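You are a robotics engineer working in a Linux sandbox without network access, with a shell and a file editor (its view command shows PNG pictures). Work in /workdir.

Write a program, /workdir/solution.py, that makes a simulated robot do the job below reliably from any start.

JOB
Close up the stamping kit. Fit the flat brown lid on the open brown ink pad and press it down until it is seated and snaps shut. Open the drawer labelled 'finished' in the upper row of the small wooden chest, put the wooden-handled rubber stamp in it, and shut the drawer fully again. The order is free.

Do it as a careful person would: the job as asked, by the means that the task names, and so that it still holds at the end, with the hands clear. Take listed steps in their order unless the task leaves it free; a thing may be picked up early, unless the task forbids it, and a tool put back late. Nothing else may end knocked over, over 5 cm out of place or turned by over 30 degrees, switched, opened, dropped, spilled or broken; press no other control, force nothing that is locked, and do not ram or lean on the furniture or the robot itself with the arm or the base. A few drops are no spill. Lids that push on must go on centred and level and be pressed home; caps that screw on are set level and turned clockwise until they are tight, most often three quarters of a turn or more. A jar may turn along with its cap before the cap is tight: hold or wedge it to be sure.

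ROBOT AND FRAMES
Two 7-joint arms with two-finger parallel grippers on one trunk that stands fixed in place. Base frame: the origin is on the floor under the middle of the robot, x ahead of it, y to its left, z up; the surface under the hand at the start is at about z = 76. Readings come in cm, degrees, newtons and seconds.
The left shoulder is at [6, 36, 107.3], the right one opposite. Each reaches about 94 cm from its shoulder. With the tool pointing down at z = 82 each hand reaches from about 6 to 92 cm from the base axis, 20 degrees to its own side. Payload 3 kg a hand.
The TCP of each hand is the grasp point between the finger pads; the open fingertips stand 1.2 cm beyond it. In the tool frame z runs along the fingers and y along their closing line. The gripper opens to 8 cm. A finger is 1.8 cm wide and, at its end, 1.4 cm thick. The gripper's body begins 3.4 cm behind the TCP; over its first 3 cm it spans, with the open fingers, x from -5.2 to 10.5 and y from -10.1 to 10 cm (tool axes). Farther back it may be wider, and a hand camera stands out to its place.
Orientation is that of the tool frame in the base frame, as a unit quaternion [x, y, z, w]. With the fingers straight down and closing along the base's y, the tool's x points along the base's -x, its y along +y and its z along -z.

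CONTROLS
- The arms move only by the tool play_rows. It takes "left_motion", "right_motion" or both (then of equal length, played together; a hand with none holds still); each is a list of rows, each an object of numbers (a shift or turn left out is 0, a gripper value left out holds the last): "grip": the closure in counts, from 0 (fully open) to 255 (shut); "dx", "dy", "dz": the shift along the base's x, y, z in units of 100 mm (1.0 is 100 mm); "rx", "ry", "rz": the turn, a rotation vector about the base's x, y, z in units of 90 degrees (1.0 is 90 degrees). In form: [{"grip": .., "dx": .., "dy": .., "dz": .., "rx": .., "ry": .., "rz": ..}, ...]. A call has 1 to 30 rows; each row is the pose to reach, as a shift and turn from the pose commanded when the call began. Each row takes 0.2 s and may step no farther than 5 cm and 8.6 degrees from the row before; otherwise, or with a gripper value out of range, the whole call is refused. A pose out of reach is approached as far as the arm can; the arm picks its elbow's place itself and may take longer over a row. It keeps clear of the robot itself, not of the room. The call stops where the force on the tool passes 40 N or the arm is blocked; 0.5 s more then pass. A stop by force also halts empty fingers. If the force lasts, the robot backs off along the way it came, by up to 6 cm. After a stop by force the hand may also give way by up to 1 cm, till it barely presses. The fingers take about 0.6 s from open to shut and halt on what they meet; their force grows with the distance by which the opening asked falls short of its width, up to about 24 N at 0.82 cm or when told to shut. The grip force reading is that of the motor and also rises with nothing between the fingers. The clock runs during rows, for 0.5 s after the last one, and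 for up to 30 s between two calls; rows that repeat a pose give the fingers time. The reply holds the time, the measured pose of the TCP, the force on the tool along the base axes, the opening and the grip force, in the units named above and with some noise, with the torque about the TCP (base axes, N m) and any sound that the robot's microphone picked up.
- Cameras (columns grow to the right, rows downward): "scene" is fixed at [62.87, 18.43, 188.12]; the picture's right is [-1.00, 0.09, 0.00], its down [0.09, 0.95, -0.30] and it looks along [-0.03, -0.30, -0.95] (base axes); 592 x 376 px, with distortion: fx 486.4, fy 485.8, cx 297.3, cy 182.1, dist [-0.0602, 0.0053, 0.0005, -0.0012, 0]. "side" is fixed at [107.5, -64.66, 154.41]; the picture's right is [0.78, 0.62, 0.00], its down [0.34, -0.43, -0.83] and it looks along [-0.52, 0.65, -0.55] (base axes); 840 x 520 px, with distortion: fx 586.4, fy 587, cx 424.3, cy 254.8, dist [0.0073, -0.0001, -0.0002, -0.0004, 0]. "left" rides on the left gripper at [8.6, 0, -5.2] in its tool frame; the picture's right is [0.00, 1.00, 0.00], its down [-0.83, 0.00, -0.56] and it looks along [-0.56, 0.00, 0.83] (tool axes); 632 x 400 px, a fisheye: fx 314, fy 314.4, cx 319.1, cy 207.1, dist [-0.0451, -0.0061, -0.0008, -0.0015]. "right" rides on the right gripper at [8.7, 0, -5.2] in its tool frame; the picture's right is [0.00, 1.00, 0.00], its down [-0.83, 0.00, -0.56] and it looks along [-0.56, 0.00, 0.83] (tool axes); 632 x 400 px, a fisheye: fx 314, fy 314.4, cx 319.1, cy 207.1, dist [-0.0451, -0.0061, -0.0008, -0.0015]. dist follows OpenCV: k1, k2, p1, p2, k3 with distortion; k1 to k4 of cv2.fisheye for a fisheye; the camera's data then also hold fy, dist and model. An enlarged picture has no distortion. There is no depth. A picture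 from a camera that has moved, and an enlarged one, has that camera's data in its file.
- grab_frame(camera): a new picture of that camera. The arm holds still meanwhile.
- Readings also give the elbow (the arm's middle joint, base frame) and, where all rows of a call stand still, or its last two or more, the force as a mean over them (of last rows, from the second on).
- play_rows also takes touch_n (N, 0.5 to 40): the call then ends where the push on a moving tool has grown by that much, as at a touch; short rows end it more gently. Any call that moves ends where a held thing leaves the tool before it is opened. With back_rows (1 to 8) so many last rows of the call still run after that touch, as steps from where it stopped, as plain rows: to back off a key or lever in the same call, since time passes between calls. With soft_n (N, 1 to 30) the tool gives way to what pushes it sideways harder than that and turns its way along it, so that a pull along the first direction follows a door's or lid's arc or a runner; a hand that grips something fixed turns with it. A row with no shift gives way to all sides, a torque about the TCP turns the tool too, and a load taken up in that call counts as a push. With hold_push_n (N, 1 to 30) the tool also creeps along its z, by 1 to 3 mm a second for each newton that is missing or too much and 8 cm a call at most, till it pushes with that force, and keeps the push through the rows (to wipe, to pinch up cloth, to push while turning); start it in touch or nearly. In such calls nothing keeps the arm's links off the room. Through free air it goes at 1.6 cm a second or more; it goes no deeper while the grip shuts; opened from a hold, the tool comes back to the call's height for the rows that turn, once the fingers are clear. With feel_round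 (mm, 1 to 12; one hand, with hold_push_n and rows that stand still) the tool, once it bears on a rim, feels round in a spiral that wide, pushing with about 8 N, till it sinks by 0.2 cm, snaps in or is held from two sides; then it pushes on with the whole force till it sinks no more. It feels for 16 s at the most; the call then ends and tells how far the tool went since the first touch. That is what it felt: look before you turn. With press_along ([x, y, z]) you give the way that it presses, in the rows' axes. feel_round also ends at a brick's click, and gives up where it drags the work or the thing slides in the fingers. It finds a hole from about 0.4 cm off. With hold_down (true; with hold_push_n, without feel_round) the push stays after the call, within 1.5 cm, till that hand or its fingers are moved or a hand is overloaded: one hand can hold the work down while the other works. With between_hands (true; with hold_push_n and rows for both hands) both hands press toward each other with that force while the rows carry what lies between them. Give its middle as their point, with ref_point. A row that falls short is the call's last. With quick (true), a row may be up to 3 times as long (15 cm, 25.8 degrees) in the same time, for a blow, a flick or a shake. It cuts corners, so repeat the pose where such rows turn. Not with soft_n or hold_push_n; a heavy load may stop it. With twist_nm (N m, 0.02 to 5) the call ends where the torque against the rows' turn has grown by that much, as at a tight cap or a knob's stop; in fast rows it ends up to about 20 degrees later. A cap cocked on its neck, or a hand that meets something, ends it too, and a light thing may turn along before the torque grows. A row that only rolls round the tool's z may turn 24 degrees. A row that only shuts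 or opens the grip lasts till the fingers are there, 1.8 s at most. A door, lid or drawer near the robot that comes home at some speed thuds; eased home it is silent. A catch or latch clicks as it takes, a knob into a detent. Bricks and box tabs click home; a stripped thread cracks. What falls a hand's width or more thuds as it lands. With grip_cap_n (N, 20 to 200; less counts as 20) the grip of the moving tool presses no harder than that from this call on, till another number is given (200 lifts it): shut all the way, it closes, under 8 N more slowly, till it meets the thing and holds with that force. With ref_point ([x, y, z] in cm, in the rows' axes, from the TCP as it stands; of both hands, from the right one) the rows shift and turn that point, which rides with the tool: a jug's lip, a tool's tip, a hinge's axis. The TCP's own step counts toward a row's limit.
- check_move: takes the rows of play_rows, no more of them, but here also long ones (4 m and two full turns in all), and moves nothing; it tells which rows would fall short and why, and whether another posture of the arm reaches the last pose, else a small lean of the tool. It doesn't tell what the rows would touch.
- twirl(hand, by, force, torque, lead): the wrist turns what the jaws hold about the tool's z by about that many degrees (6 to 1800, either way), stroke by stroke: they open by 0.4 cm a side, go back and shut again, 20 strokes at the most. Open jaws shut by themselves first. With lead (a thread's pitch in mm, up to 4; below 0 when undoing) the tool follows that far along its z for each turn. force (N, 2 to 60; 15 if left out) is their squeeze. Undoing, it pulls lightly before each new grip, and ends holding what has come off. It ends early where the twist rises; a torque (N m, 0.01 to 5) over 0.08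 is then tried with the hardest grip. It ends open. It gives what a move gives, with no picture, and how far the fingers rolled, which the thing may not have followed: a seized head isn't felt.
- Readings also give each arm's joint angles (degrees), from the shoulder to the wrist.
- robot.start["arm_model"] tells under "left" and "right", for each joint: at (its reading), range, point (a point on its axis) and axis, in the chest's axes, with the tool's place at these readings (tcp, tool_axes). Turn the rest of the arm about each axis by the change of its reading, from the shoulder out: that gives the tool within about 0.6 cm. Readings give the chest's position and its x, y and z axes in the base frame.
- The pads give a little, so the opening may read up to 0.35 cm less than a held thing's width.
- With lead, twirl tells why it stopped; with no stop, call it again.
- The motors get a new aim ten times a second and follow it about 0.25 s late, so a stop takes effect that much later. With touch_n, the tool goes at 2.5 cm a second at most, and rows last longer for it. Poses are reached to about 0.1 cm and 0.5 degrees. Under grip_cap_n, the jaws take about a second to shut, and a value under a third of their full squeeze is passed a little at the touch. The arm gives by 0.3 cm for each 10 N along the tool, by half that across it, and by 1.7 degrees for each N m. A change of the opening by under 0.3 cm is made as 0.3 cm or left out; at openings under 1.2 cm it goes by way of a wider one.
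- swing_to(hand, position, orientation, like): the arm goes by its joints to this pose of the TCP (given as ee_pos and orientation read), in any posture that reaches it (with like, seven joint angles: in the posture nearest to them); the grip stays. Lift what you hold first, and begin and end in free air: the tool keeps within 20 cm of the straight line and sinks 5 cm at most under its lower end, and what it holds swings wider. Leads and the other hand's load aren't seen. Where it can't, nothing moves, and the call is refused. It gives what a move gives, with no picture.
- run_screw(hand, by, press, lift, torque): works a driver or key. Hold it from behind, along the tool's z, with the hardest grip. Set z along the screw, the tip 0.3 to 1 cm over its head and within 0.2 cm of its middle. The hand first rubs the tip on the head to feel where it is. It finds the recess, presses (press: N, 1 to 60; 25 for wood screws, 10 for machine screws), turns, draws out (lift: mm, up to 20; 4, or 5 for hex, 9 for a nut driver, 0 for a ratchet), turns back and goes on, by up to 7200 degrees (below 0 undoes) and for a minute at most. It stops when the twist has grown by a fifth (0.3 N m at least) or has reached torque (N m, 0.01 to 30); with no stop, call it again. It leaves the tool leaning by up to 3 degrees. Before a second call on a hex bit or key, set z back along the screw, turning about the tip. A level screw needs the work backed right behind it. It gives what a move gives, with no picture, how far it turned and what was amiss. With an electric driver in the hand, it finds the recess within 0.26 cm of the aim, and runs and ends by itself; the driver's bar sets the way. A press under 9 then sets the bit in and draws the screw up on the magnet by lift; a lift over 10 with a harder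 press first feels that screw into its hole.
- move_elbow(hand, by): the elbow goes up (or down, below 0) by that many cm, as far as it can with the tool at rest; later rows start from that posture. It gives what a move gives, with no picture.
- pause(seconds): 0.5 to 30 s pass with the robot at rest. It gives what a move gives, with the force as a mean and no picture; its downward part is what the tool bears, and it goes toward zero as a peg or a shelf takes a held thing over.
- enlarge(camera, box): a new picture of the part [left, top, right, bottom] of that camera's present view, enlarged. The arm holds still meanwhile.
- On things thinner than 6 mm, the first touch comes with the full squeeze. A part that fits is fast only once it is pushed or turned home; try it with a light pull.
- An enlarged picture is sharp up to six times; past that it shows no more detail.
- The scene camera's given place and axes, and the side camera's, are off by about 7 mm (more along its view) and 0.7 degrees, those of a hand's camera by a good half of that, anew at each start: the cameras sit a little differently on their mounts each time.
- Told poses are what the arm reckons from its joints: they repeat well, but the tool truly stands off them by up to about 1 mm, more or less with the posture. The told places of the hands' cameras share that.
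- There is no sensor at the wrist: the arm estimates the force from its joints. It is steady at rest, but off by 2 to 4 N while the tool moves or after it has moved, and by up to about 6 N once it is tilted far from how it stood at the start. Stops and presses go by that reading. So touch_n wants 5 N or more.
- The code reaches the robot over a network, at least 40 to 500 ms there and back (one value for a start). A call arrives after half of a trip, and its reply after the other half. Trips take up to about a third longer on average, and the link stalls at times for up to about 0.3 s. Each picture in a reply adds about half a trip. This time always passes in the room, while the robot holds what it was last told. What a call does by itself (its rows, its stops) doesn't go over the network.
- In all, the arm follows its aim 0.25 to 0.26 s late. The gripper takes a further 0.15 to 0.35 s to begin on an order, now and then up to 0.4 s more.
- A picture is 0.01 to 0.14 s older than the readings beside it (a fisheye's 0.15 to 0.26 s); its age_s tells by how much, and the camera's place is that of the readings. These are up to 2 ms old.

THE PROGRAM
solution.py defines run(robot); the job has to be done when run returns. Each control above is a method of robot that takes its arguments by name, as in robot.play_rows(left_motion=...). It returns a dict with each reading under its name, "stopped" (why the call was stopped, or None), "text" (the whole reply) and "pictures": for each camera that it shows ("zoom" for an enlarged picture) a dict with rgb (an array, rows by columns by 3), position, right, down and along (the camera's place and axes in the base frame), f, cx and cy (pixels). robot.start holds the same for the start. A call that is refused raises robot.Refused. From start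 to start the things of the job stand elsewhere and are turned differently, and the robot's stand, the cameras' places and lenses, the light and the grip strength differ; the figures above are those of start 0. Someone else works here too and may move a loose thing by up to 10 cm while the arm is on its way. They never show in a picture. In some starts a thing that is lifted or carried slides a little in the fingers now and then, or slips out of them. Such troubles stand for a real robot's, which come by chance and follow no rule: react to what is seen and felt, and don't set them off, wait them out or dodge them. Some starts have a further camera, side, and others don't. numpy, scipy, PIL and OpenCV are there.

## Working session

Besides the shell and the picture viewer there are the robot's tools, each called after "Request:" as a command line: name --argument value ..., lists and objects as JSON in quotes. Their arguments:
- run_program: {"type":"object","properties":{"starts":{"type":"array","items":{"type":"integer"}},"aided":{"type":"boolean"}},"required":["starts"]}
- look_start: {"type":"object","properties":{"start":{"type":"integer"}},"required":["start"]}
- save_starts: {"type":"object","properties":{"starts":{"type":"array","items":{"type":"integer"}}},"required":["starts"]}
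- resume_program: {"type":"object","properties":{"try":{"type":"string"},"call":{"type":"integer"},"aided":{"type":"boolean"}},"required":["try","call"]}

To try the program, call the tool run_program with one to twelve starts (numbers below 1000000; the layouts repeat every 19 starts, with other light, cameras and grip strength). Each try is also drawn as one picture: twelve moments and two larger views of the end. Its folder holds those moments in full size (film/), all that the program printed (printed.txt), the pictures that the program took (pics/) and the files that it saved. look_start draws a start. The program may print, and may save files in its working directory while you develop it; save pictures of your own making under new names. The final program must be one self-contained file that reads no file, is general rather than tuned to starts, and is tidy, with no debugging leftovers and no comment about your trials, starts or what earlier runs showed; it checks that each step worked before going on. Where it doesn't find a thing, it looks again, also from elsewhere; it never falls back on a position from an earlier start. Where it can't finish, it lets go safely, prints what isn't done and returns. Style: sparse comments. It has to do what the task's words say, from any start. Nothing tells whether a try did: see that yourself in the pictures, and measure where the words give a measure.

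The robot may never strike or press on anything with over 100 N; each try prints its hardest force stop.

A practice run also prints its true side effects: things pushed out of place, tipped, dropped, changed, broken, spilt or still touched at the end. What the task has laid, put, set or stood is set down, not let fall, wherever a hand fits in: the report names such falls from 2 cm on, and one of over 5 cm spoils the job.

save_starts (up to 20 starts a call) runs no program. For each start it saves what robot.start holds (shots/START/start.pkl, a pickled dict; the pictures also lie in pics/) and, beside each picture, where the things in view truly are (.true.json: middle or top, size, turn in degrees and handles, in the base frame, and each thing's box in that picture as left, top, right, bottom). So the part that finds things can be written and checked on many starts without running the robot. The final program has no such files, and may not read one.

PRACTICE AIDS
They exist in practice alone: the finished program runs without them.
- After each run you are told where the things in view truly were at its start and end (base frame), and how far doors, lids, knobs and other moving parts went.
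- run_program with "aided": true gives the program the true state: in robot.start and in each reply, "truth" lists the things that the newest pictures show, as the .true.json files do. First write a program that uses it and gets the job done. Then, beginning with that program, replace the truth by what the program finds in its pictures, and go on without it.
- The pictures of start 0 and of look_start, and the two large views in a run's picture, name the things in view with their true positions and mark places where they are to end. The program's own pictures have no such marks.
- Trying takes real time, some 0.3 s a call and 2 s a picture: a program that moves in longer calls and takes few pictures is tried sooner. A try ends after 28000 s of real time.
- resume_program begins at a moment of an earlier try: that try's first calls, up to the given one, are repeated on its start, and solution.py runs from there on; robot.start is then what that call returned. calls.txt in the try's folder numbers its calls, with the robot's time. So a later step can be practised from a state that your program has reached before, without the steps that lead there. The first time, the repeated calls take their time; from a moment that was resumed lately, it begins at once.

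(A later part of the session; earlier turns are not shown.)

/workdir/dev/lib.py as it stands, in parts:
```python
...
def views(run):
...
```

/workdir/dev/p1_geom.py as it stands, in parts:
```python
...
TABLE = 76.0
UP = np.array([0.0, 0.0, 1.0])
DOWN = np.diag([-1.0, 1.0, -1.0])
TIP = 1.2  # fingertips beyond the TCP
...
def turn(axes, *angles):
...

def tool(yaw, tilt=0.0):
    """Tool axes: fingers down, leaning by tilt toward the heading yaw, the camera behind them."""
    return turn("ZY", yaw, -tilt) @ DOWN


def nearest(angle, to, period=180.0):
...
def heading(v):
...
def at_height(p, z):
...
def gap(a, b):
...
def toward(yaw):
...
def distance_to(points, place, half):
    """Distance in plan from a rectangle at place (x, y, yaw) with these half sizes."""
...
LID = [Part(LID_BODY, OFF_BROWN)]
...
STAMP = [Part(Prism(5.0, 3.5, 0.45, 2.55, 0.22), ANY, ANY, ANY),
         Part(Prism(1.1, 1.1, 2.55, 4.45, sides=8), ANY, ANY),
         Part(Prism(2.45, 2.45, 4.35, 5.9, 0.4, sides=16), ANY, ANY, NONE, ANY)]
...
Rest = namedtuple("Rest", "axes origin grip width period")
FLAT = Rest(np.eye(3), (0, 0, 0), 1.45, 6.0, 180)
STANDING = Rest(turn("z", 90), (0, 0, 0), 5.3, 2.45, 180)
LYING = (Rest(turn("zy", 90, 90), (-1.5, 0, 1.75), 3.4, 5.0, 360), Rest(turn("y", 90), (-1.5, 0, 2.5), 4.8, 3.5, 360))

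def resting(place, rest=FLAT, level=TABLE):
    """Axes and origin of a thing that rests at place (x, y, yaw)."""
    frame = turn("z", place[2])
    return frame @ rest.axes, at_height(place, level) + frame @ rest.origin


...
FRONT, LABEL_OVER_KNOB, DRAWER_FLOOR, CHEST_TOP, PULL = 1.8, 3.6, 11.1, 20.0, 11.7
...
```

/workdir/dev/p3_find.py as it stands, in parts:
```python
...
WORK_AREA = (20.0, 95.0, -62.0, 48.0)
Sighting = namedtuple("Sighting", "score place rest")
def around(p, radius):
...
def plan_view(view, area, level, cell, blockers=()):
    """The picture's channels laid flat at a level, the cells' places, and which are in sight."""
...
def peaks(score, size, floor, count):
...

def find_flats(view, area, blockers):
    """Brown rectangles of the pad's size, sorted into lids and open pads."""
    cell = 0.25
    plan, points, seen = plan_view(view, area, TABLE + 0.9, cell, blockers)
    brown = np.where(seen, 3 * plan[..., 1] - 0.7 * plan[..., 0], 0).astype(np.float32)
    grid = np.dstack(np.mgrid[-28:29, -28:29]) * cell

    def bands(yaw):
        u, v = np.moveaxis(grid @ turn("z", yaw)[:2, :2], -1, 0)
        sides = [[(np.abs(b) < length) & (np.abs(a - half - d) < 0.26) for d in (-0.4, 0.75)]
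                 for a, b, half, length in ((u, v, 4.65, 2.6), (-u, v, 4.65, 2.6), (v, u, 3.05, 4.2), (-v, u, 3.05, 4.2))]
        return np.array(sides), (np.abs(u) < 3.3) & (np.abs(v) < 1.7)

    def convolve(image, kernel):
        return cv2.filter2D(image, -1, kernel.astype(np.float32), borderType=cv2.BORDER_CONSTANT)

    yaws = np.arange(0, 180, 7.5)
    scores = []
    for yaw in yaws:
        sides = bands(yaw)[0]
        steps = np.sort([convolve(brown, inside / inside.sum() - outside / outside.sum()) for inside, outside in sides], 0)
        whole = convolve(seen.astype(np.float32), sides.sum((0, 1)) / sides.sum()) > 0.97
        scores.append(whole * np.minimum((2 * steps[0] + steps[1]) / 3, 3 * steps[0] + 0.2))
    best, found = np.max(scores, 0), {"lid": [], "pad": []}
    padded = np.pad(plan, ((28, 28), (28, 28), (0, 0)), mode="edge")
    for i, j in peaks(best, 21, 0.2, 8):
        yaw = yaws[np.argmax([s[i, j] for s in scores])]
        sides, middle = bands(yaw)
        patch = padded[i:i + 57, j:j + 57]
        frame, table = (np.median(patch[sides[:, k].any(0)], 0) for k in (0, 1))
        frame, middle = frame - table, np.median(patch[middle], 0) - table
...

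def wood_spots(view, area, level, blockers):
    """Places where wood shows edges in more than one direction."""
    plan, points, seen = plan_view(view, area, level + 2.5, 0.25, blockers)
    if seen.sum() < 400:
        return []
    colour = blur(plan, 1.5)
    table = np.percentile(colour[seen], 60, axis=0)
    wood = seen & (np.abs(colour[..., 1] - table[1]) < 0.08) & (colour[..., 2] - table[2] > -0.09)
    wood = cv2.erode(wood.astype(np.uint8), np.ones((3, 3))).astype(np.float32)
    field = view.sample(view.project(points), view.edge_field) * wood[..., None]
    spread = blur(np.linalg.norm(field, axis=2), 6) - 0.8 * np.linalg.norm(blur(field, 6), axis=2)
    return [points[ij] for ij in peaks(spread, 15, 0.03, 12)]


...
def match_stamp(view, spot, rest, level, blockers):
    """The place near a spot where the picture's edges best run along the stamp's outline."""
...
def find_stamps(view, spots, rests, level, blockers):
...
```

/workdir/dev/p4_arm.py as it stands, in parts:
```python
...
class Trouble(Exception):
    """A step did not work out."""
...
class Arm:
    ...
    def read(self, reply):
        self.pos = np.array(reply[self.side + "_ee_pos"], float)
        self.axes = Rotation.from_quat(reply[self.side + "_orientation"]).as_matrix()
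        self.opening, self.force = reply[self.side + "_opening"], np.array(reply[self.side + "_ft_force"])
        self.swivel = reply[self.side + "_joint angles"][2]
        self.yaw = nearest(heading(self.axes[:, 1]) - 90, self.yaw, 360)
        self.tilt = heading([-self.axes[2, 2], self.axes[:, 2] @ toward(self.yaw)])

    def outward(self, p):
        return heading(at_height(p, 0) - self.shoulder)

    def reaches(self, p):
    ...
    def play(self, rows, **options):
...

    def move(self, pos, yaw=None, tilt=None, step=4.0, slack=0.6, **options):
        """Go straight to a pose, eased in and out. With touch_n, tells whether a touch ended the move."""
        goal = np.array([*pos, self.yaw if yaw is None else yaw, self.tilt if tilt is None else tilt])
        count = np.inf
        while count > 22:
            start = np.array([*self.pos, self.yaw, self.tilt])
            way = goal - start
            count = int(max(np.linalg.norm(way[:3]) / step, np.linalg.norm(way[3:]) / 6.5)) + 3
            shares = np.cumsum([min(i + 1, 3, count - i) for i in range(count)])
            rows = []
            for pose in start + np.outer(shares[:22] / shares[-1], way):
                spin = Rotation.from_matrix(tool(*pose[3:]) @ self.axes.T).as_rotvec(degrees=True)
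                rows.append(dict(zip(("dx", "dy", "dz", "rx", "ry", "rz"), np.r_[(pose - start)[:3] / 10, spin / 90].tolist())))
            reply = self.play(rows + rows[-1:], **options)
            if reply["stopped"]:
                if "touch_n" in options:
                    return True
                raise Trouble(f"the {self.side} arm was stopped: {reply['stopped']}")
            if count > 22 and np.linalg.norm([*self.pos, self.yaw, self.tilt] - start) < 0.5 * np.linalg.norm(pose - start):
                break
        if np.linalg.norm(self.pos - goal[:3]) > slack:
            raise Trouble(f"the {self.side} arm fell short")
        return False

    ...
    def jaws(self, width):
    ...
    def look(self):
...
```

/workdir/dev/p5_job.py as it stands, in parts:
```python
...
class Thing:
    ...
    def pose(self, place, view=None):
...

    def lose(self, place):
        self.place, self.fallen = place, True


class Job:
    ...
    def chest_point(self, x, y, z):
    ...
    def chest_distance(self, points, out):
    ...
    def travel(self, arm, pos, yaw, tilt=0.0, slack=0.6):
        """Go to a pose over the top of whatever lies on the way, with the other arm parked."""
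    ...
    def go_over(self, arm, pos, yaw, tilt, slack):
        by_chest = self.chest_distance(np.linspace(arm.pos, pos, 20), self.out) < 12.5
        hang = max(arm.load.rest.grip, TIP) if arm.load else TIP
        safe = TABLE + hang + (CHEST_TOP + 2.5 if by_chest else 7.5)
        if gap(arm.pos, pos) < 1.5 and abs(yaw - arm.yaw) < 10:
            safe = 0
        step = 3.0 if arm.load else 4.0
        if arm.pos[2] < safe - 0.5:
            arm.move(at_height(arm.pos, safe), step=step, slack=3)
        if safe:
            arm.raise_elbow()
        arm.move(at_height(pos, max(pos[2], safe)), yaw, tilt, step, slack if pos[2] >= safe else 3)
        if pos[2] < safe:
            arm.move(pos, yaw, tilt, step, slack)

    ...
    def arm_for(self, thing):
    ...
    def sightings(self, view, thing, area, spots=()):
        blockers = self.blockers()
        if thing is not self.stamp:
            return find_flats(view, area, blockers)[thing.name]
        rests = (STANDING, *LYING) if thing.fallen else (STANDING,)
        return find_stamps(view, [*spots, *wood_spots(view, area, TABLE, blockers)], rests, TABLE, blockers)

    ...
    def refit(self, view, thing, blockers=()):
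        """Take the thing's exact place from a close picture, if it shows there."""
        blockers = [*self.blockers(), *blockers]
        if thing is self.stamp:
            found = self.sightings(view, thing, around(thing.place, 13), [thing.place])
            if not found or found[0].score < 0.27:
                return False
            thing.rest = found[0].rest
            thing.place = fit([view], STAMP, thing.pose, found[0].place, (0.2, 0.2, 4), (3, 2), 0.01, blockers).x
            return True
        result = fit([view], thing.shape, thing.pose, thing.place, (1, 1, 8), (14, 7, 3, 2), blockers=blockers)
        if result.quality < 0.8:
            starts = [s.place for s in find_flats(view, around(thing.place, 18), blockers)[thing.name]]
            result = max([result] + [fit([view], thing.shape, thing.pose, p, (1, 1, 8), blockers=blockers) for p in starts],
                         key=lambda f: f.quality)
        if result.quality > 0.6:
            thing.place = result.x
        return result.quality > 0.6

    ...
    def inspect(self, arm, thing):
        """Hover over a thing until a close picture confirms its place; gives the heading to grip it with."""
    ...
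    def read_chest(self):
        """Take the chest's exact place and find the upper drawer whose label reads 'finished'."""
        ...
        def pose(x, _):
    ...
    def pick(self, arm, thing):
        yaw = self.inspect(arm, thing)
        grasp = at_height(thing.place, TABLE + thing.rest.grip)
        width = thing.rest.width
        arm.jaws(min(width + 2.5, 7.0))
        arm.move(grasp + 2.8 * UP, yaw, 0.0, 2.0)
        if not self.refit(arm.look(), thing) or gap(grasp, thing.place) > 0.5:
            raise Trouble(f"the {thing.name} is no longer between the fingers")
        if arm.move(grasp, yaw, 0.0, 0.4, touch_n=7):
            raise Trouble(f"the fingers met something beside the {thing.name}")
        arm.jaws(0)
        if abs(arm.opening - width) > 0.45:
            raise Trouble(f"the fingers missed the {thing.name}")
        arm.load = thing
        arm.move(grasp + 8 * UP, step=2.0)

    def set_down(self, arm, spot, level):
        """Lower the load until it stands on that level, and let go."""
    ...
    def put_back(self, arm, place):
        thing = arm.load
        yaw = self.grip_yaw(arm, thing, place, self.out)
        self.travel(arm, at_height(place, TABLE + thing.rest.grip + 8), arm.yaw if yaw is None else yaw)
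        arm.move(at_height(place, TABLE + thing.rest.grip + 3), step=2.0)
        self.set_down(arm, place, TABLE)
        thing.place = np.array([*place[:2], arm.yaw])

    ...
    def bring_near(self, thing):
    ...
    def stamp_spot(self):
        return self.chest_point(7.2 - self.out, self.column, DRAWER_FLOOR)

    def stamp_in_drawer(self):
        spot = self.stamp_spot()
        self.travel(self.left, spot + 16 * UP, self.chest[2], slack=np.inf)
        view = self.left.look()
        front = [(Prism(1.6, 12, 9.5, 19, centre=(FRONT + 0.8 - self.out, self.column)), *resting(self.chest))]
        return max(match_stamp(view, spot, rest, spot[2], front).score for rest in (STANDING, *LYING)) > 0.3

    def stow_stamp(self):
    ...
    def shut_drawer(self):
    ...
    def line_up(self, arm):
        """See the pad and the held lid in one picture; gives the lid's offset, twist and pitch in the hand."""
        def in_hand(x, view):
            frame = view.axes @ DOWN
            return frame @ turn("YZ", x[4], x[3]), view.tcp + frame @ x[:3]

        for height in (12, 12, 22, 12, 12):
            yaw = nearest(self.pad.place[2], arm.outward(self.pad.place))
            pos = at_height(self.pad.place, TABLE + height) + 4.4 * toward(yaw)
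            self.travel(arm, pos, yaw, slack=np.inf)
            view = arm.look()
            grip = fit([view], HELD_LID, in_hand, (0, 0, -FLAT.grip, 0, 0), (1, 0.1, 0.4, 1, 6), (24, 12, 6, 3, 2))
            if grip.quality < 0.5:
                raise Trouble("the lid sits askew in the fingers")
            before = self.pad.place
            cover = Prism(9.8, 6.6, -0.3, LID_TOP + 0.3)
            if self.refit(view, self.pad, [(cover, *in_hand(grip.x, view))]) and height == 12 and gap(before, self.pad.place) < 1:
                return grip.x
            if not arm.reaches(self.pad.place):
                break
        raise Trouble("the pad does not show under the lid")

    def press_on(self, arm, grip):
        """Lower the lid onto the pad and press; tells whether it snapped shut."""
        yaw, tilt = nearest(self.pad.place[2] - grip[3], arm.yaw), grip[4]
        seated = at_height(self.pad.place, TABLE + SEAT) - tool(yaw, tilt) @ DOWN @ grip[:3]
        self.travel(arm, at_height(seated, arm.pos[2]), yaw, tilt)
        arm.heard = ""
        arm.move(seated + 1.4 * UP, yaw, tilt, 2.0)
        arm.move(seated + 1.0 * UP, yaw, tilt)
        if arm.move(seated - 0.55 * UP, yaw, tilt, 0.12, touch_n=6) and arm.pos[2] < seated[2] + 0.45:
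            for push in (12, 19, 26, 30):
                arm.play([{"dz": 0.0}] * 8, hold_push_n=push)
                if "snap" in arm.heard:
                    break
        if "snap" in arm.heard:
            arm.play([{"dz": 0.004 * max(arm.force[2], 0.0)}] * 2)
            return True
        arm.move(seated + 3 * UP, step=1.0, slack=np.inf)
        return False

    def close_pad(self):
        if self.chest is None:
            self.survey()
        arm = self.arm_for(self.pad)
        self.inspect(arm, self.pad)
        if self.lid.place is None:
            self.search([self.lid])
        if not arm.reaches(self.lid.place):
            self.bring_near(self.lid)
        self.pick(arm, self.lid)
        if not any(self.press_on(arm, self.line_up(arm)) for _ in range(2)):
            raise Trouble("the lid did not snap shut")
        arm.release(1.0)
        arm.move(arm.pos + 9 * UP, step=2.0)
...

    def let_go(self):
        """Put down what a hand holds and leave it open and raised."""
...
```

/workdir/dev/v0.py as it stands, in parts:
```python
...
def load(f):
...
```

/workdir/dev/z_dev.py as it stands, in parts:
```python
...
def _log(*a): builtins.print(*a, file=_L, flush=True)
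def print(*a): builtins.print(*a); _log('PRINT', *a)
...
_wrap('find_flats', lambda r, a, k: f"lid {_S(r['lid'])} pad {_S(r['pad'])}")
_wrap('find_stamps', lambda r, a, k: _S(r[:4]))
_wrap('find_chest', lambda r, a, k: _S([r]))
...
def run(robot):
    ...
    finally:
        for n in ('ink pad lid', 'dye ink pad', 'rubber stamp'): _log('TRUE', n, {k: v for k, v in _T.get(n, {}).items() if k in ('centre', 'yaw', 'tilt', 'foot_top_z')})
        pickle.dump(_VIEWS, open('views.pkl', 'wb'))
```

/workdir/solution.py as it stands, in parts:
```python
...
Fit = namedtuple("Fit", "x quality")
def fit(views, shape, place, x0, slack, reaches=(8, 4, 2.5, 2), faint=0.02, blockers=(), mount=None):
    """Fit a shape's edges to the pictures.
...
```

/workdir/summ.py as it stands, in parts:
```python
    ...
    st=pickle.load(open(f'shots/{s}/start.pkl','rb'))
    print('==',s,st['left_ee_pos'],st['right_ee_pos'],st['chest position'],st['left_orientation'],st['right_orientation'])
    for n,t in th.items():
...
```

View /workdir/tmp/a.png

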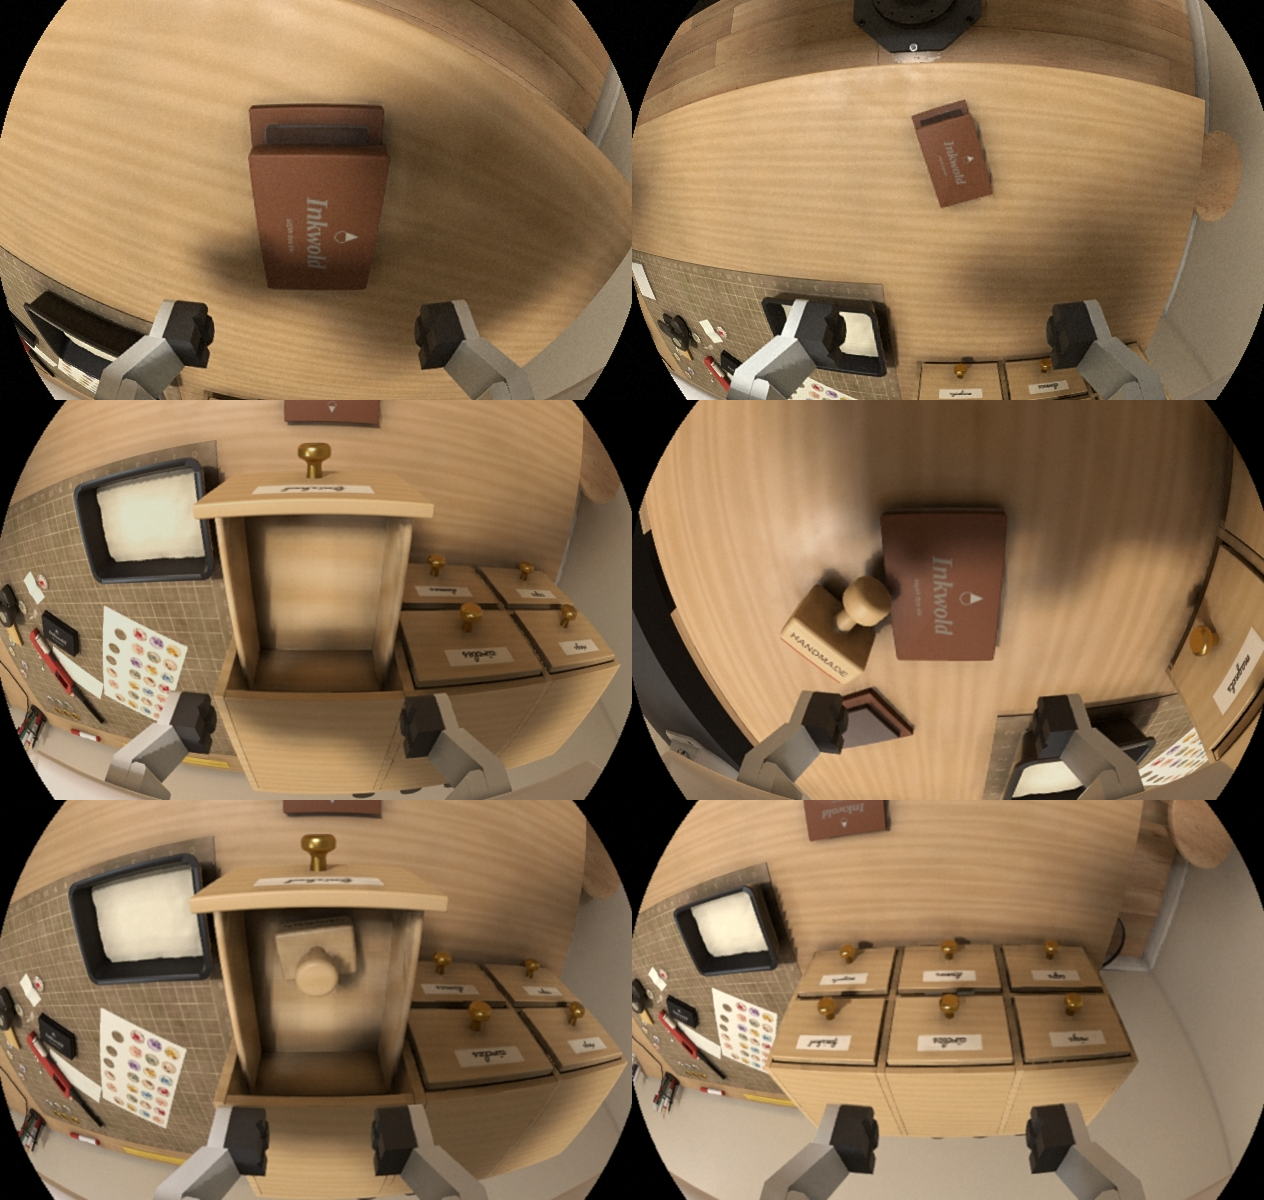

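```bash
cd /workdir/runs; ls 009_start109/film; sed -n 62,98p 009_start109/log.txt | cut -c1-125; sed -n 112,128p 009_start101/log.txt | cut -c1-125
```

```text
00_0s.png
01_19s.png
02_33s.png
03_55s.png
04_66s.png
05_88s.png
06_99s.png
07_123s.png
08_137s.png
09_167s.png
10_186s.png
11_218s.png
      find_stamps sightings<refit 0.60[ 50.63 -25.43  48.  ]w2.45 0.59[ 50.63 -25.47  52.  ]w2.45 0.8s
      fit refit<inspect [ 50.67 -25.44  49.33] q 0.72 0.0s
#42 t92 jaws<pick l [ 49.82 -25.64  89.34] yaw -128.0 z [ 0.   -0.01] F [ 1.7 -0.4  1.1] op 4.98 0.1 q [39, 52, 24, 70, -21, 
#43 t94 pick<stow_stamp l [ 50.67 -25.44  84.1 ] yaw -130.6 z [0. 0.] F [1.1 2.2 0.7] op 4.98 0.0 q [39, 57, 23, 68, -22, 59,
#44 grab_frame pick<stow_stamp view 13
      find_stamps sightings<refit 0.57[ 50.6  -25.44  52.  ]w2.45 0.22[ 65.82 -29.69  96.  ]w2.45 0.21[ 39.07 -13.49 168.  ]w
      fit refit<pick [ 50.61 -25.45  53.36] q 0.58 0.0s
#45 t97 pick<stow_stamp l [ 50.72 -25.48  81.31] yaw -130.6 z [0. 0.] F [0.8 0.5 0.7] op 4.98 0.0 q [40, 60, 22, 67, -23, 57,
#46 t99 jaws<pick l [ 50.75 -25.44  81.33] yaw -130.5 z [ 0. -0.] F [ 0.9  0.8 -0.6] op 2.23 45.4 q [39, 60, 22, 67, -23, 57,
#47 t101 pick<stow_stamp l [ 50.64 -25.42  89.27] yaw -130.5 z [-0. -0.] F [2.5 2.  0.1] op 2.23 45.4 q [38, 53, 24, 68, -21,
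#48 t103 travel<stow_stamp l [ 50.62 -25.51 103.8 ] yaw -130.5 z [-0. -0.] F [0.5 0.8 0. ] op 2.23 44.8 q [40, 46, 26, 57, -1
#49 t108 travel<stow_stamp l [ 72.03   3.19 103.83] yaw -2.7 z [-0.  0.] F [1.8 2.3 0.2] op 2.23 44.9 q [25, 38, 2, 69, -1, 7
#50 t110 travel<stow_stamp l [ 72.45   3.53 103.76] yaw 0.2 z [-0. -0.] F [2.  0.8 0.5] op 2.23 44.7 q [25, 38, 2, 68, -1, 74
#51 t115 set_down<stow_stamp l [72.43  3.54 93.66] yaw 0.2 z [-0. -0.] F [ 0.4 -0.2  0.5] op 2.23 44.9 q [25, 42, 2, 76, -1, 
#52 t116 set_down<stow_stamp l [72.45  3.54 93.25] yaw 0.2 z [-0. -0.] F [0.3 1.2 0.9] op 2.23 45.4 q [25, 43, 2, 76, -1, 62,
#53 t119 set_down<stow_stamp l [72.42  3.51 92.45] yaw 0.3 z [-0.  0.] F [ 1.3 -0.1  1.4] op 2.21 45.2 q [25, 43, 2, 76, -2, 
#54 t121 jaws<release l [72.42  3.51 92.45] yaw 0.3 z [-0.  0.] F [1.1 0.1 1.4] op 3.42 0.0 q [25, 43, 2, 76, -2, 61, 27]   
#55 t123 set_down<stow_stamp l [ 72.36   3.53 100.4 ] yaw 0.3 z [-0.   -0.01] F [0.6 1.1 0.8] op 3.42 0.0 q [25, 39, 2, 72, -
#56 t124 travel<stamp_in_drawer l [ 72.4    3.6  103.12] yaw -0.2 z [0. 0.] F [ 1.8  0.8 -0.6] op 3.42 0.0 q [25, 38, 2, 69, 
#57 grab_frame stamp_in_drawer<stow_stamp view 14
      match_stamp stamp_in_drawer<stow_stamp 0.74[72.42  3.42  4.  ]w2.45 0.1s
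      match_stamp stamp_in_drawer<stow_stamp 0.59[ 71.62   3.35 180.  ]w5.0 0.1s
      match_stamp stamp_in_drawer<stow_stamp 0.52[70.54  3.56 -4.  ]w3.5 0.1s
#58 t130 travel<slide_drawer l [ 62.11   3.52 108.29] yaw -135.1 z [0. 0.] F [1.7 1.1 0.9] op 3.42 0.1 q [10, 18, 24, 94, -8,
#59 t133 travel<slide_drawer l [ 58.71   3.58 110.05] yaw -180.2 z [-0. -0.] F [0.9 0.  2.1] op 3.42 0.0 q [5, 13, 29, 100, -
#60 t134 jaws<slide_drawer l [ 58.71   3.58 110.04] yaw -180.2 z [-0. -0.] F [1.3 0.1 2.3] op 5.01 0.1 q [5, 13, 29, 100, -6,
#61 t138 slide_drawer<shut_drawer l [57.73  3.6  94.49] yaw -180.0 z [0.82 0.  ] F [0.7 0.5 2.4] op 5.01 0.0 q [19, 14, 16, 1
#62 t139 slide_drawer<shut_drawer l [62.67  3.68 91.16] yaw -180.1 z [ 0.82 -0.  ] F [1.8 1.2 1.1] op 5.01 0.0 q [18, 24, 15,
#63 t142 slide_drawer<shut_drawer l [65.17  3.51 89.39] yaw -180.0 z [ 0.82 -0.  ] F [0.6 0.  1.9] op 5.01 0.1 q [17, 29, 14,
#64 t144 jaws<slide_drawer l [65.13  3.56 89.35] yaw -180.2 z [ 0.82 -0.  ] F [1.2 2.7 3. ] op 1.89 45.1 q [17, 29, 14, 114, 
#65 t149 slide_drawer<shut_drawer l [75.65  3.59 89.33] yaw -180.3 z [ 0.82 -0.01] F [0.2 3.3 1.1] op 1.89 45.4 q [15, 42, 12
#66 t150 slide_drawer<shut_drawer l [76.07  3.59 89.35] yaw -180.2 z [0.82 0.  ] F [-0.3  4.9  1.5] op 1.89 45.0 q [15, 43, 1
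#67 t153 slide_drawer<shut_drawer l [77.07  3.4  89.34] yaw -179.9 z [0.82 0.  ] F [-3.1  2.3  1.2] op 1.89 44.9 q [15, 44, 1
#68 t156 jaws<slide_drawer l [77.07  3.4  89.34] yaw -179.9 z [0.82 0.  ] F [ 0.8 -1.7  1.8] op 4.98 0.1 q [15, 44, 12, 89, -
#69 t157 slide_drawer<shut_drawer l [69.68  3.41 94.74] yaw -180.2 z [ 0.82 -0.01] F [ 2.7 -0.1  2. ] op 4.98 0.0 q [16, 28, 
#70 t160 slide_drawer<shut_drawer l [ 69.7    3.4  106.66] yaw -180.0 z [-0.    0.01] F [-0.9  1.8  0.4] op 4.98 0.2 q [2, 37
#71 t162 raise_elbow<travel l [ 69.73   3.37 106.69] yaw -180.0 z [-0.    0.01] F [-0.1  2.5 -0.2] op 4.98 0.0 q [8, 35, 28, 
      fit refit<inspect [60.   14.94 90.09] q 1.00 0.0s
#80 t182 jaws<pick l [60.   14.98 85.43] yaw -90.0 z [0.   0.01] F [0.2 0.6 1. ] op 7.01 0.0 q [-7, 27, 28, 120, -21, 37, -54
#81 t184 pick<close_pad l [60.   14.9  80.26] yaw -90.0 z [-0. -0.] F [ 1.4 -0.6  0. ] op 7.01 0.1 q [-4, 34, 24, 119, -25, 3
#82 grab_frame pick<close_pad view 18
      fit refit<pick [59.99 15.04 90.  ] q 0.96 0.0s
#83 t187 pick<close_pad l [60.   14.94 77.48] yaw -90.0 z [-0. -0.] F [ 0.6 -0.3 -0.3] op 7.01 0.1 q [-2, 37, 22, 118, -27, 3
#84 t189 jaws<pick l [60.   14.94 77.48] yaw -90.0 z [-0. -0.] F [ 0.6 -0.6 -0.4] op 5.98 30.5 q [-2, 37, 22, 118, -27, 30, -
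#85 t191 pick<close_pad l [59.98 14.92 85.38] yaw -90.0 z [-0. -0.] F [ 0.9 -0.9 -1. ] op 6.0 30.7 q [-7, 27, 28, 120, -21, 3
#86 t196 travel<line_up l [50.89 13.32 88.02] yaw 16.8 z [0. 0.] F [1.5 1.  0.4] op 5.98 31.3 q [12, 11, 15, 137, -6, 32, 48]
#87 grab_frame line_up<close_pad view 19
      fit line_up<close_pad [-0.17 -0.05 -1.47  0.05  0.17] q 0.98 0.0s
      fit refit<line_up [46.69 12.11 16.95] q 0.99 0.0s
#88 t198 travel<press_on l [46.85 12.31 88.06] yaw 17.4 z [0. 0.] F [ 2.1 -0.4 -0.7] op 5.98 30.9 q [13, 7, 16, 143, -4, 30, 
#89 t200 press_on<close_pad l [46.82 12.14 79.56] yaw 16.8 z [ 0.   -0.01] F [-0.5  0.6 -0.7] op 5.98 30.7 q [16, 21, 12, 142
#90 t201 press_on<close_pad l [46.85 12.18 79.19] yaw 16.8 z [-0.  0.] F [0.1 0.9 0.3] op 5.98 30.4 q [17, 21, 11, 141, -13, 
#91 t203 press_on<close_pad l [46.92 12.17 78.77] yaw 16.8 z [0. 0.] F [0.6 0.7 1. ] op 5.95 29.9 q [18, 22, 10, 141, -13, 18
#92 t205 press_on<close_pad l [46.76 12.24 81.14] yaw 16.8 z [ 0.01 -0.  ] F [ 0.4  0.4 -0.6] op 5.95 29.8 q [16, 18, 12, 142
```

```bash
cd /workdir/dev
python3 - <<'E'
def edit(f,pairs):
    s=open(f).read()
    for a,b in pairs:
        assert s.count(a)==1,(a,s.count(a)); s=s.replace(a,b)
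    open(f,'w').write(s)
edit('p1_geom.py',[
('''def tool(yaw, tilt=0.0):
    """Tool axes: fingers down, leaning by tilt toward the heading yaw, the camera behind them."""
    return turn("ZY", yaw, -tilt) @ DOWN
''','''def tool(yaw, tilt=0.0, roll=0.0):
    """Tool axes: fingers down, leaning by tilt toward the heading yaw, the camera behind them."""
    return turn("ZYX", yaw, -tilt, roll) @ DOWN


def attitude(axes):
    """Yaw, tilt and roll of these tool axes."""
    return Rotation.from_matrix(axes @ DOWN).as_euler("ZYX", degrees=True) * (1, -1, 1)
'''),
('''    """Axes and origin of a thing that rests at place (x, y, yaw)."""
    frame = turn("z", place[2])
    return frame @ rest.axes, at_height(place, level) + frame @ rest.origin
''','''    """Axes and origin of a thing at place (x, y, yaw), followed by lift, tilt and roll if it lies on something."""
    yaw, lift, tilt, roll = (*place[2:], 0, 0, 0)[:4]
    frame = tool(yaw, tilt, roll) @ DOWN
    return frame @ rest.axes, at_height(place, level + lift) + frame @ rest.origin
'''),
('(-1.5, 0, 1.75), 3.4, 5.0, 360), Rest(turn("y", 90), (-1.5, 0, 2.5)','(-1.8, 0, 1.75), 3.4, 5.0, 360), Rest(turn("y", 90), (-1.8, 0, 2.5)'),
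])
edit('p3_find.py',[
('''def wood_spots(''','''def find_fallen_lid(view, area, blockers):
    """Lid-sized rectangles that are brown throughout, also on top of the pad."""
    cell = 0.25
    plan, points, seen = plan_view(view, area, TABLE + 1.5, cell, blockers)
    if seen.sum() < 400:
        return []
    redness = np.clip((plan[..., 1] - np.percentile(plan[seen][:, 1], 40)) / 0.1 - 0.5, 0, 1)
    grid = np.dstack(np.mgrid[-28:29, -28:29]) * cell
    yaws, scores = np.arange(0, 180, 7.5), []
    for yaw in yaws:
        out = distance_to(grid, (0, 0, yaw), (4.5, 2.9))
        scores.append(average(redness * seen, out == 0) - average(np.where(seen, redness, 1), (out > 0.3) & (out < 1.6)))
    best = np.max(scores, 0)
    return [Sighting(float(best[ij]), np.array([*points[ij][:2], yaws[np.argmax(scores, 0)[ij]]]), FLAT)
            for ij in peaks(best, 21, 0.5, 3)]


def wood_spots('''),
('''    def convolve(image, kernel):
        return cv2.filter2D(image, -1, kernel.astype(np.float32), borderType=cv2.BORDER_CONSTANT)

''',''),
('''        steps = np.sort([convolve(brown, inside / inside.sum() - outside / outside.sum()) for inside, outside in sides], 0)
        whole = convolve(seen.astype(np.float32), sides.sum((0, 1)) / sides.sum()) > 0.97
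''','''        steps = np.sort([average(brown, inside) - average(brown, outside) for inside, outside in sides], 0)
        whole = average(seen, sides.any((0, 1))) > 0.97
'''),
("plan[..., 0], 0).astype(np.float32)\n","plan[..., 0], 0)\n"),
('''def find_flats(''','''def average(image, mask):
    """The mean under a mask, centred on each cell in turn."""
    return cv2.filter2D(image.astype(np.float32), -1, np.float32(mask / mask.sum()), borderType=cv2.BORDER_CONSTANT)


def find_flats('''),
])
edit('p4_arm.py',[
('''        self.yaw = nearest(heading(self.axes[:, 1]) - 90, self.yaw, 360)
        self.tilt = heading([-self.axes[2, 2], self.axes[:, 2] @ toward(self.yaw)])
''','''        yaw, self.tilt, self.roll = attitude(self.axes)
        self.yaw = nearest(yaw, self.yaw, 360)
'''),
('step=4.0, slack=0.6, **options):','step=4.0, slack=0.6, roll=0.0, **options):'),
('self.tilt if tilt is None else tilt])','self.tilt if tilt is None else tilt, roll])'),
('start = np.array([*self.pos, self.yaw, self.tilt])','start = self.pose()'),
('np.linalg.norm([*self.pos, self.yaw, self.tilt] - start)','np.linalg.norm(self.pose() - start)'),
('''    def outward(self, p):''','''    def pose(self):
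        return np.array([*self.pos, self.yaw, self.tilt, self.roll])

    def outward(self, p):'''),
])
edit('p5_job.py',[
('''    def lose(self, place):''','''    def grasp(self, yaw):
        """Where the TCP takes it with the hand at this heading, and the hand's tilt and roll."""
        frame, origin = resting(self.place)
        lean = attitude(frame @ tool(yaw - self.place[2]))[1:] if self.rest is FLAT else (0.0, 0.0)
        return origin + self.rest.grip * frame[:, 2], *lean

    def lose(self, place):'''),
('''        by_chest = self.chest_distance(np.linspace(arm.pos, pos, 20), self.out) < 12.5
        hang = max(arm.load.rest.grip, TIP) if arm.load else TIP
        safe = TABLE + hang + (CHEST_TOP + 2.5 if by_chest else 7.5)
''','''        way = np.linspace(arm.pos, pos, 20)
        by_chest = [self.chest_distance(point, self.out) < 12.5 for point in way]
        low = TABLE + (arm.load.rest.grip + 5 if arm.load else TIP + 7.5)
        if arm.load and any(by_chest) and np.argmax(by_chest) > 2:
            self.go_over(arm, at_height(way[np.argmax(by_chest) - 1], low), yaw, tilt, np.inf)
        safe = low + (CHEST_TOP - (2.5 if arm.load else 5) if any(by_chest) else 0)
'''),
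('''        if thing is not self.stamp:
            return find_flats(view, area, blockers)[thing.name]
''','''        if thing is self.lid and thing.fallen:
            return find_fallen_lid(view, area, blockers)
        if thing is not self.stamp:
            return find_flats(view, area, blockers)[thing.name]
'''),
('''            thing.place = fit([view], STAMP, thing.pose, found[0].place, (0.2, 0.2, 4), (3, 2), 0.01, blockers).x
            return True
''','''            thing.place = fit([view], STAMP, thing.pose, found[0].place, (0.2, 0.2, 4), (3, 2), 0.01, blockers).x
            return True
        if thing.fallen:
            starts = [(*s.place, lift, 0, 0) for s in self.sightings(view, thing, around(thing.place, 18)) for lift in (0, 0.7, 1.3)]
            fits = [fit([view], LID, thing.pose, start, (1, 1, 8, 0.5, 6, 6), (12, 7, 3, 2), blockers=blockers) for start in starts]
            result = max(fits, key=lambda f: f.quality, default=Fit(None, 0.0))
            if result.quality > 0.5:
                thing.place = result.x
            return result.quality > 0.5
'''),
('''        grasp = at_height(thing.place, TABLE + thing.rest.grip)
        width = thing.rest.width
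        arm.jaws(min(width + 2.5, 7.0))
        arm.move(grasp + 2.8 * UP, yaw, 0.0, 2.0)
        if not self.refit(arm.look(), thing) or gap(grasp, thing.place) > 0.5:
            raise Trouble(f"the {thing.name} is no longer between the fingers")
        if arm.move(grasp, yaw, 0.0, 0.4, touch_n=7):
''','''        width, rest = thing.rest.width, thing.rest
        arm.jaws(min(width + 2.5, 7.4))
        arm.move(thing.grasp(yaw)[0] + 2.8 * UP, yaw, 0.0, 2.0)
        if not self.refit(arm.look(), thing) or thing.rest is not rest or gap(arm.pos, thing.grasp(yaw)[0]) > 0.7:
            raise Trouble(f"the {thing.name} is no longer between the fingers")
        grasp, tilt, roll = thing.grasp(yaw)
        if thing.fallen:
            arm.move(grasp - 2.5 * tool(yaw, tilt, roll)[:, 2], yaw, tilt, roll=roll)
        if arm.move(grasp, yaw, tilt, 0.4, roll=roll, touch_n=7) and arm.pos[2] > grasp[2] + 0.4:
'''),
('''        arm.move(grasp + 8 * UP, step=2.0)

    def set_down''','''        arm.move(grasp + 5 * UP, yaw, 0.0, 1.5)

    def set_down'''),
('''thing.rest.grip + 8), arm.yaw if yaw''','''thing.rest.grip + 5), arm.yaw if yaw'''),
('''        return self.chest_point(7.2 - self.out, self.column, DRAWER_FLOOR)
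''','''        return self.chest_point((7.2 if self.stamp.rest is STANDING else 7.9) - self.out, self.column, DRAWER_FLOOR)
'''),
('''        return max(match_stamp(view, spot, rest, spot[2], front).score for rest in (STANDING, *LYING)) > 0.3
''','''        spots = [spot] + [self.chest_point(x - self.out, self.column + y, 0) for x in (7, 11) for y in (-2, 2)]
        return any(match_stamp(view, p, rest, spot[2], front).score > 0.45 for p in spots for rest in (STANDING, *LYING))
'''),
('''        if arm.move(seated - 0.55 * UP, yaw, tilt, 0.12, touch_n=6) and arm.pos[2] < seated[2] + 0.45:
            for push in (12, 19, 26, 30):
                arm.play([{"dz": 0.0}] * 8, hold_push_n=push)
                if "snap" in arm.heard:
                    break
''','''        if arm.move(seated - 0.55 * UP, yaw, tilt, 0.12, touch_n=6):
            for push in (12, 19, 26, 30):
                arm.play([{"dz": 0.0}] * 8, hold_push_n=push)
                if "snap" in arm.heard or (push > 15 and arm.pos[2] > seated[2] + 0.7):
                    break
'''),
('''        arm.move(seated + 1.4 * UP, yaw, tilt, 2.0)
        arm.move(seated + 1.0 * UP, yaw, tilt)
''','''        arm.move(seated + 1.8 * UP, yaw, tilt, 2.0)
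        arm.move(seated + 1.3 * UP, yaw, tilt)
'''),
('''        raise Trouble("the pad does not show under the lid")''','''        self.pad.place = None
        raise Trouble("the pad does not show under the lid")'''),
('''        self.inspect(arm, self.pad)
        if self.lid.place''','''        if not self.lid.fallen:
            self.inspect(arm, self.pad)
        if self.lid.place'''),
])
E
cat > x_exp.py <<'E'

# ======== EXPERIMENT
def _truth(n):
    t=_T.get(n,{}); return np.array([*t.get('centre',[0,0,0]),t.get('yaw',0),t.get('tilt',0)])
def _run(robot):
    rng=np.random.default_rng(int(abs(robot.start['left_ee_pos'][0])*100))
    job=Job(robot); job.read_chest(); arm=job.left
    if MODE=='lid':
        job.inspect(arm,job.pad); thing=job.lid; name='ink pad lid'
    else:
        thing=job.stamp; name='rubber stamp'
        if not arm.reaches(thing.place): job.bring_near(thing)
    job.pick(arm,thing)
    for k in range(COUNT):
        if MODE=='lid':
            job.line_up(arm)
            p=at_height(job.pad.place,TABLE+rng.choice([6,9,12]))+np.r_[rng.uniform(-4,4,2)*rng.choice([.3,1]),0]; yaw=arm.yaw+rng.uniform(-40,40)*rng.choice([.2,1])
            job.travel(arm,p,yaw,slack=np.inf)
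        else:
            p=job.chest_point(-21+rng.uniform(-3,3),job.column-12+rng.uniform(-5,8),rng.choice([10,12,16]))
            job.travel(arm,p,rng.uniform(-70,20),slack=np.inf); arm.move(arm.pos,tilt=rng.uniform(-25,25))
        arm.load=None; thing.lose(np.array([*arm.pos[:2],arm.yaw])); arm.jaws(8)
        msgs=[]
        for n in range(5):
            try:
                job.arm_for(thing); first=len(_VIEWS); job.pick(arm,thing); break
            except Trouble as e: msgs.append(str(e)[4:40]); job.let_go()
        else: _log('EXP',k,'FAILED',_truth(name),msgs,'view',len(_VIEWS)); return
        _log('EXP',k,'h%.0f'%(p[2]-TABLE),'true',_truth(name),'est',thing.place,thing.rest.width,'op',arm.opening,msgs,'view',first)
    if MODE=='lid':
        _log('EXP snap',job.press_on(arm,job.line_up(arm)))
    else:
        job.put_back(arm,job.chest_point(-25,job.column-17,0)*[1,1,0]); job.stow_stamp(); job.shut_drawer(); _log('EXP stowed',thing.rest.width)
E
cat > build.sh <<'E'
#!/bin/sh
cd /workdir/dev
if [ "$1" = final ]; then cat p[1-5]_*.py > ../solution.py
elif [ "$1" = exp ]; then (cat p[1-5]_*.py z_dev.py; echo "MODE='$2'; COUNT=$3"; cat x_exp.py) > ../solution.py
else cat p[1-5]_*.py z_dev.py > ../solution.py; fi
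python3 -c "
import ast;ast.parse(open('/workdir/solution.py').read())" && wc -l ../solution.py
E
sed -i "s/^_wrap('find_stamps'/_wrap('find_fallen_lid', lambda r, a, k: _S(r))\n&/" z_dev.py
cat > t18.py <<'E'
from lib import *
V=views('009_start101')
for i in (17,18,21,22,24):
    v=V[i]; t=v.truth['ink pad lid']; S_=find_fallen_lid(v,WORK_AREA,[]); print(i,v.who,t['centre'],t['yaw'],t['tilt'],[(round(s.score,2),s.place) for s in S_])
    for lift in (0,.7,1.3): print('   ',fit([v],LID,lambda x,_:resting(x),(*S_[0].place,lift,0,0),(1,1,8,.5,6,6),(12,7,3,2)))
print(find_flats(V[1],WORK_AREA,[]))
V=views('009_start110')
for i in (16,17,18):
    v=V[i]; print(v.who,v.truth.get('rubber stamp',{}).get('centre'),[(round(s.score,2),s.place,s.rest.width) for s in find_stamps(v,wood_spots(v,WORK_AREA,TABLE,[]),(STANDING,*LYING),TABLE,[])][:4])
E
python3 t18.py; ./build.sh exp lid 7
```

```text
17 inspect<pick [60.0, 15.0, 76.5] -90.0 0 [(0.83, array([60. , 15.5, 90. ]))]
    Fit(x=array([60.  , 14.95, 90.08,  0.05,  0.52,  0.12]), quality=1.0)
    Fit(x=array([60.  , 14.96, 90.08,  0.05,  0.54,  0.11]), quality=1.0)
    Fit(x=array([60.  , 14.96, 90.09,  0.06,  0.55,  0.11]), quality=1.0)
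18 pick<close_pad [60.0, 15.0, 76.5] -90.0 0 [(0.7, array([60.  , 15.75, 90.  ]))]
    Fit(x=array([59.99, 14.99, 90.03, -0.04,  0.01,  0.15]), quality=0.9702380952380952)
    Fit(x=array([59.99, 14.97, 90.  , -0.04,  0.18,  0.19]), quality=1.0)
    Fit(x=array([59.97, 15.64, 89.96,  0.62,  8.99, -9.29]), quality=0.5176007514002117)
21 inspect<close_pad [48.1, 12.7, 77.5] 16.0 5 [(0.82, array([48.25, 12.75, 15.  ]))]
    Fit(x=array([47.97, 12.65, 16.5 ,  0.97, -4.87,  0.14]), quality=1.0)
    Fit(x=array([47.97, 12.65, 16.5 ,  0.98, -4.88,  0.13]), quality=1.0)
    Fit(x=array([47.96, 12.65, 16.5 ,  0.98, -4.88,  0.13]), quality=1.0)
22 overlook<search [48.1, 12.7, 77.5] 16.0 5 [(0.82, array([48.  , 12.75, 15.  ]))]
    Fit(x=array([47.95, 12.67, 16.69,  0.96, -2.65, -0.18]), quality=0.9538461538461539)
    Fit(x=array([47.92, 12.67, 16.69,  1.07, -3.05,  0.13]), quality=0.9538461538461539)
    Fit(x=array([47.91, 12.67, 16.69,  1.14, -3.49,  0.29]), quality=0.9552238805970149)
24 overlook<search [48.1, 12.7, 77.5] 16.0 5 [(0.83, array([48.  , 12.75, 15.  ]))]
    Fit(x=array([48.3 , 12.51, 16.04, -0.13, -8.11,  1.86]), quality=0.9196337997310543)
    Fit(x=array([47.87, 12.74, 17.25,  1.63, -0.51,  1.3 ]), quality=0.7858986085506069)
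    Fit(x=array([47.75, 12.84, 17.23,  2.27, -0.56,  0.56]), quality=0.9504890067847435)
{'lid': [Sighting(score=0.9768269658088684, place=array([59.75, 14.75, 90.  ]), rest=Rest(axes=array([[1., 0., 0.],
       [0., 1., 0.],
       [0., 0., 1.]]), origin=(0, 0, 0), grip=1.45, width=6.0, period=180))], 'pad': [Sighting(score=0.8504449725151062, place=array([46.5, 12. , 15. ]), rest=Rest(axes=array([[1., 0., 0.],
       [0., 1., 0.],
       [0., 0., 1.]]), origin=(0, 0, 0), grip=1.45, width=6.0, period=180)), Sighting(score=0.23519547283649445, place=array([ 86.75, -53.5 , 112.5 ]), rest=Rest(axes=array([[1., 0., 0.],
       [0., 1., 0.],
       [0., 0., 1.]]), origin=(0, 0, 0), grip=1.45, width=6.0, period=180))]}
inspect<close_pad [50.5, 4.2, 78.0] [(0.32, array([46.25, -2.7 , 24.  ]), 5.0), (0.3, array([ 47.99,  28.18, 108.  ]), 5.0), (0.27, array([46.69, -2.39, 32.  ]), 5.0), (0.26, array([ 47.85, -12.05,  24.  ]), 3.5)]
inspect<pick [50.5, 4.2, 78.0] [(0.62, array([ 48.86,   2.67, 220.  ]), 5.0), (0.61, array([ 48.85,   2.72, 220.  ]), 5.0), (0.3, array([ 75.15,  11.2 , 336.  ]), 3.5), (0.29, array([ 37.55,   3.15, 204.  ]), 5.0)]
pick<close_pad [50.5, 4.2, 78.0] [(0.38, array([ 74.42,  -6.18, 320.  ]), 5.0), (0.32, array([ 50.87,   2.29, 112.  ]), 3.5), (0.3, array([ 48.55,   5.6 , 240.  ]), 3.5), (0.26, array([59.7 , -2.25,  0.  ]), 5.0)]
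1151 ../solution.py
```

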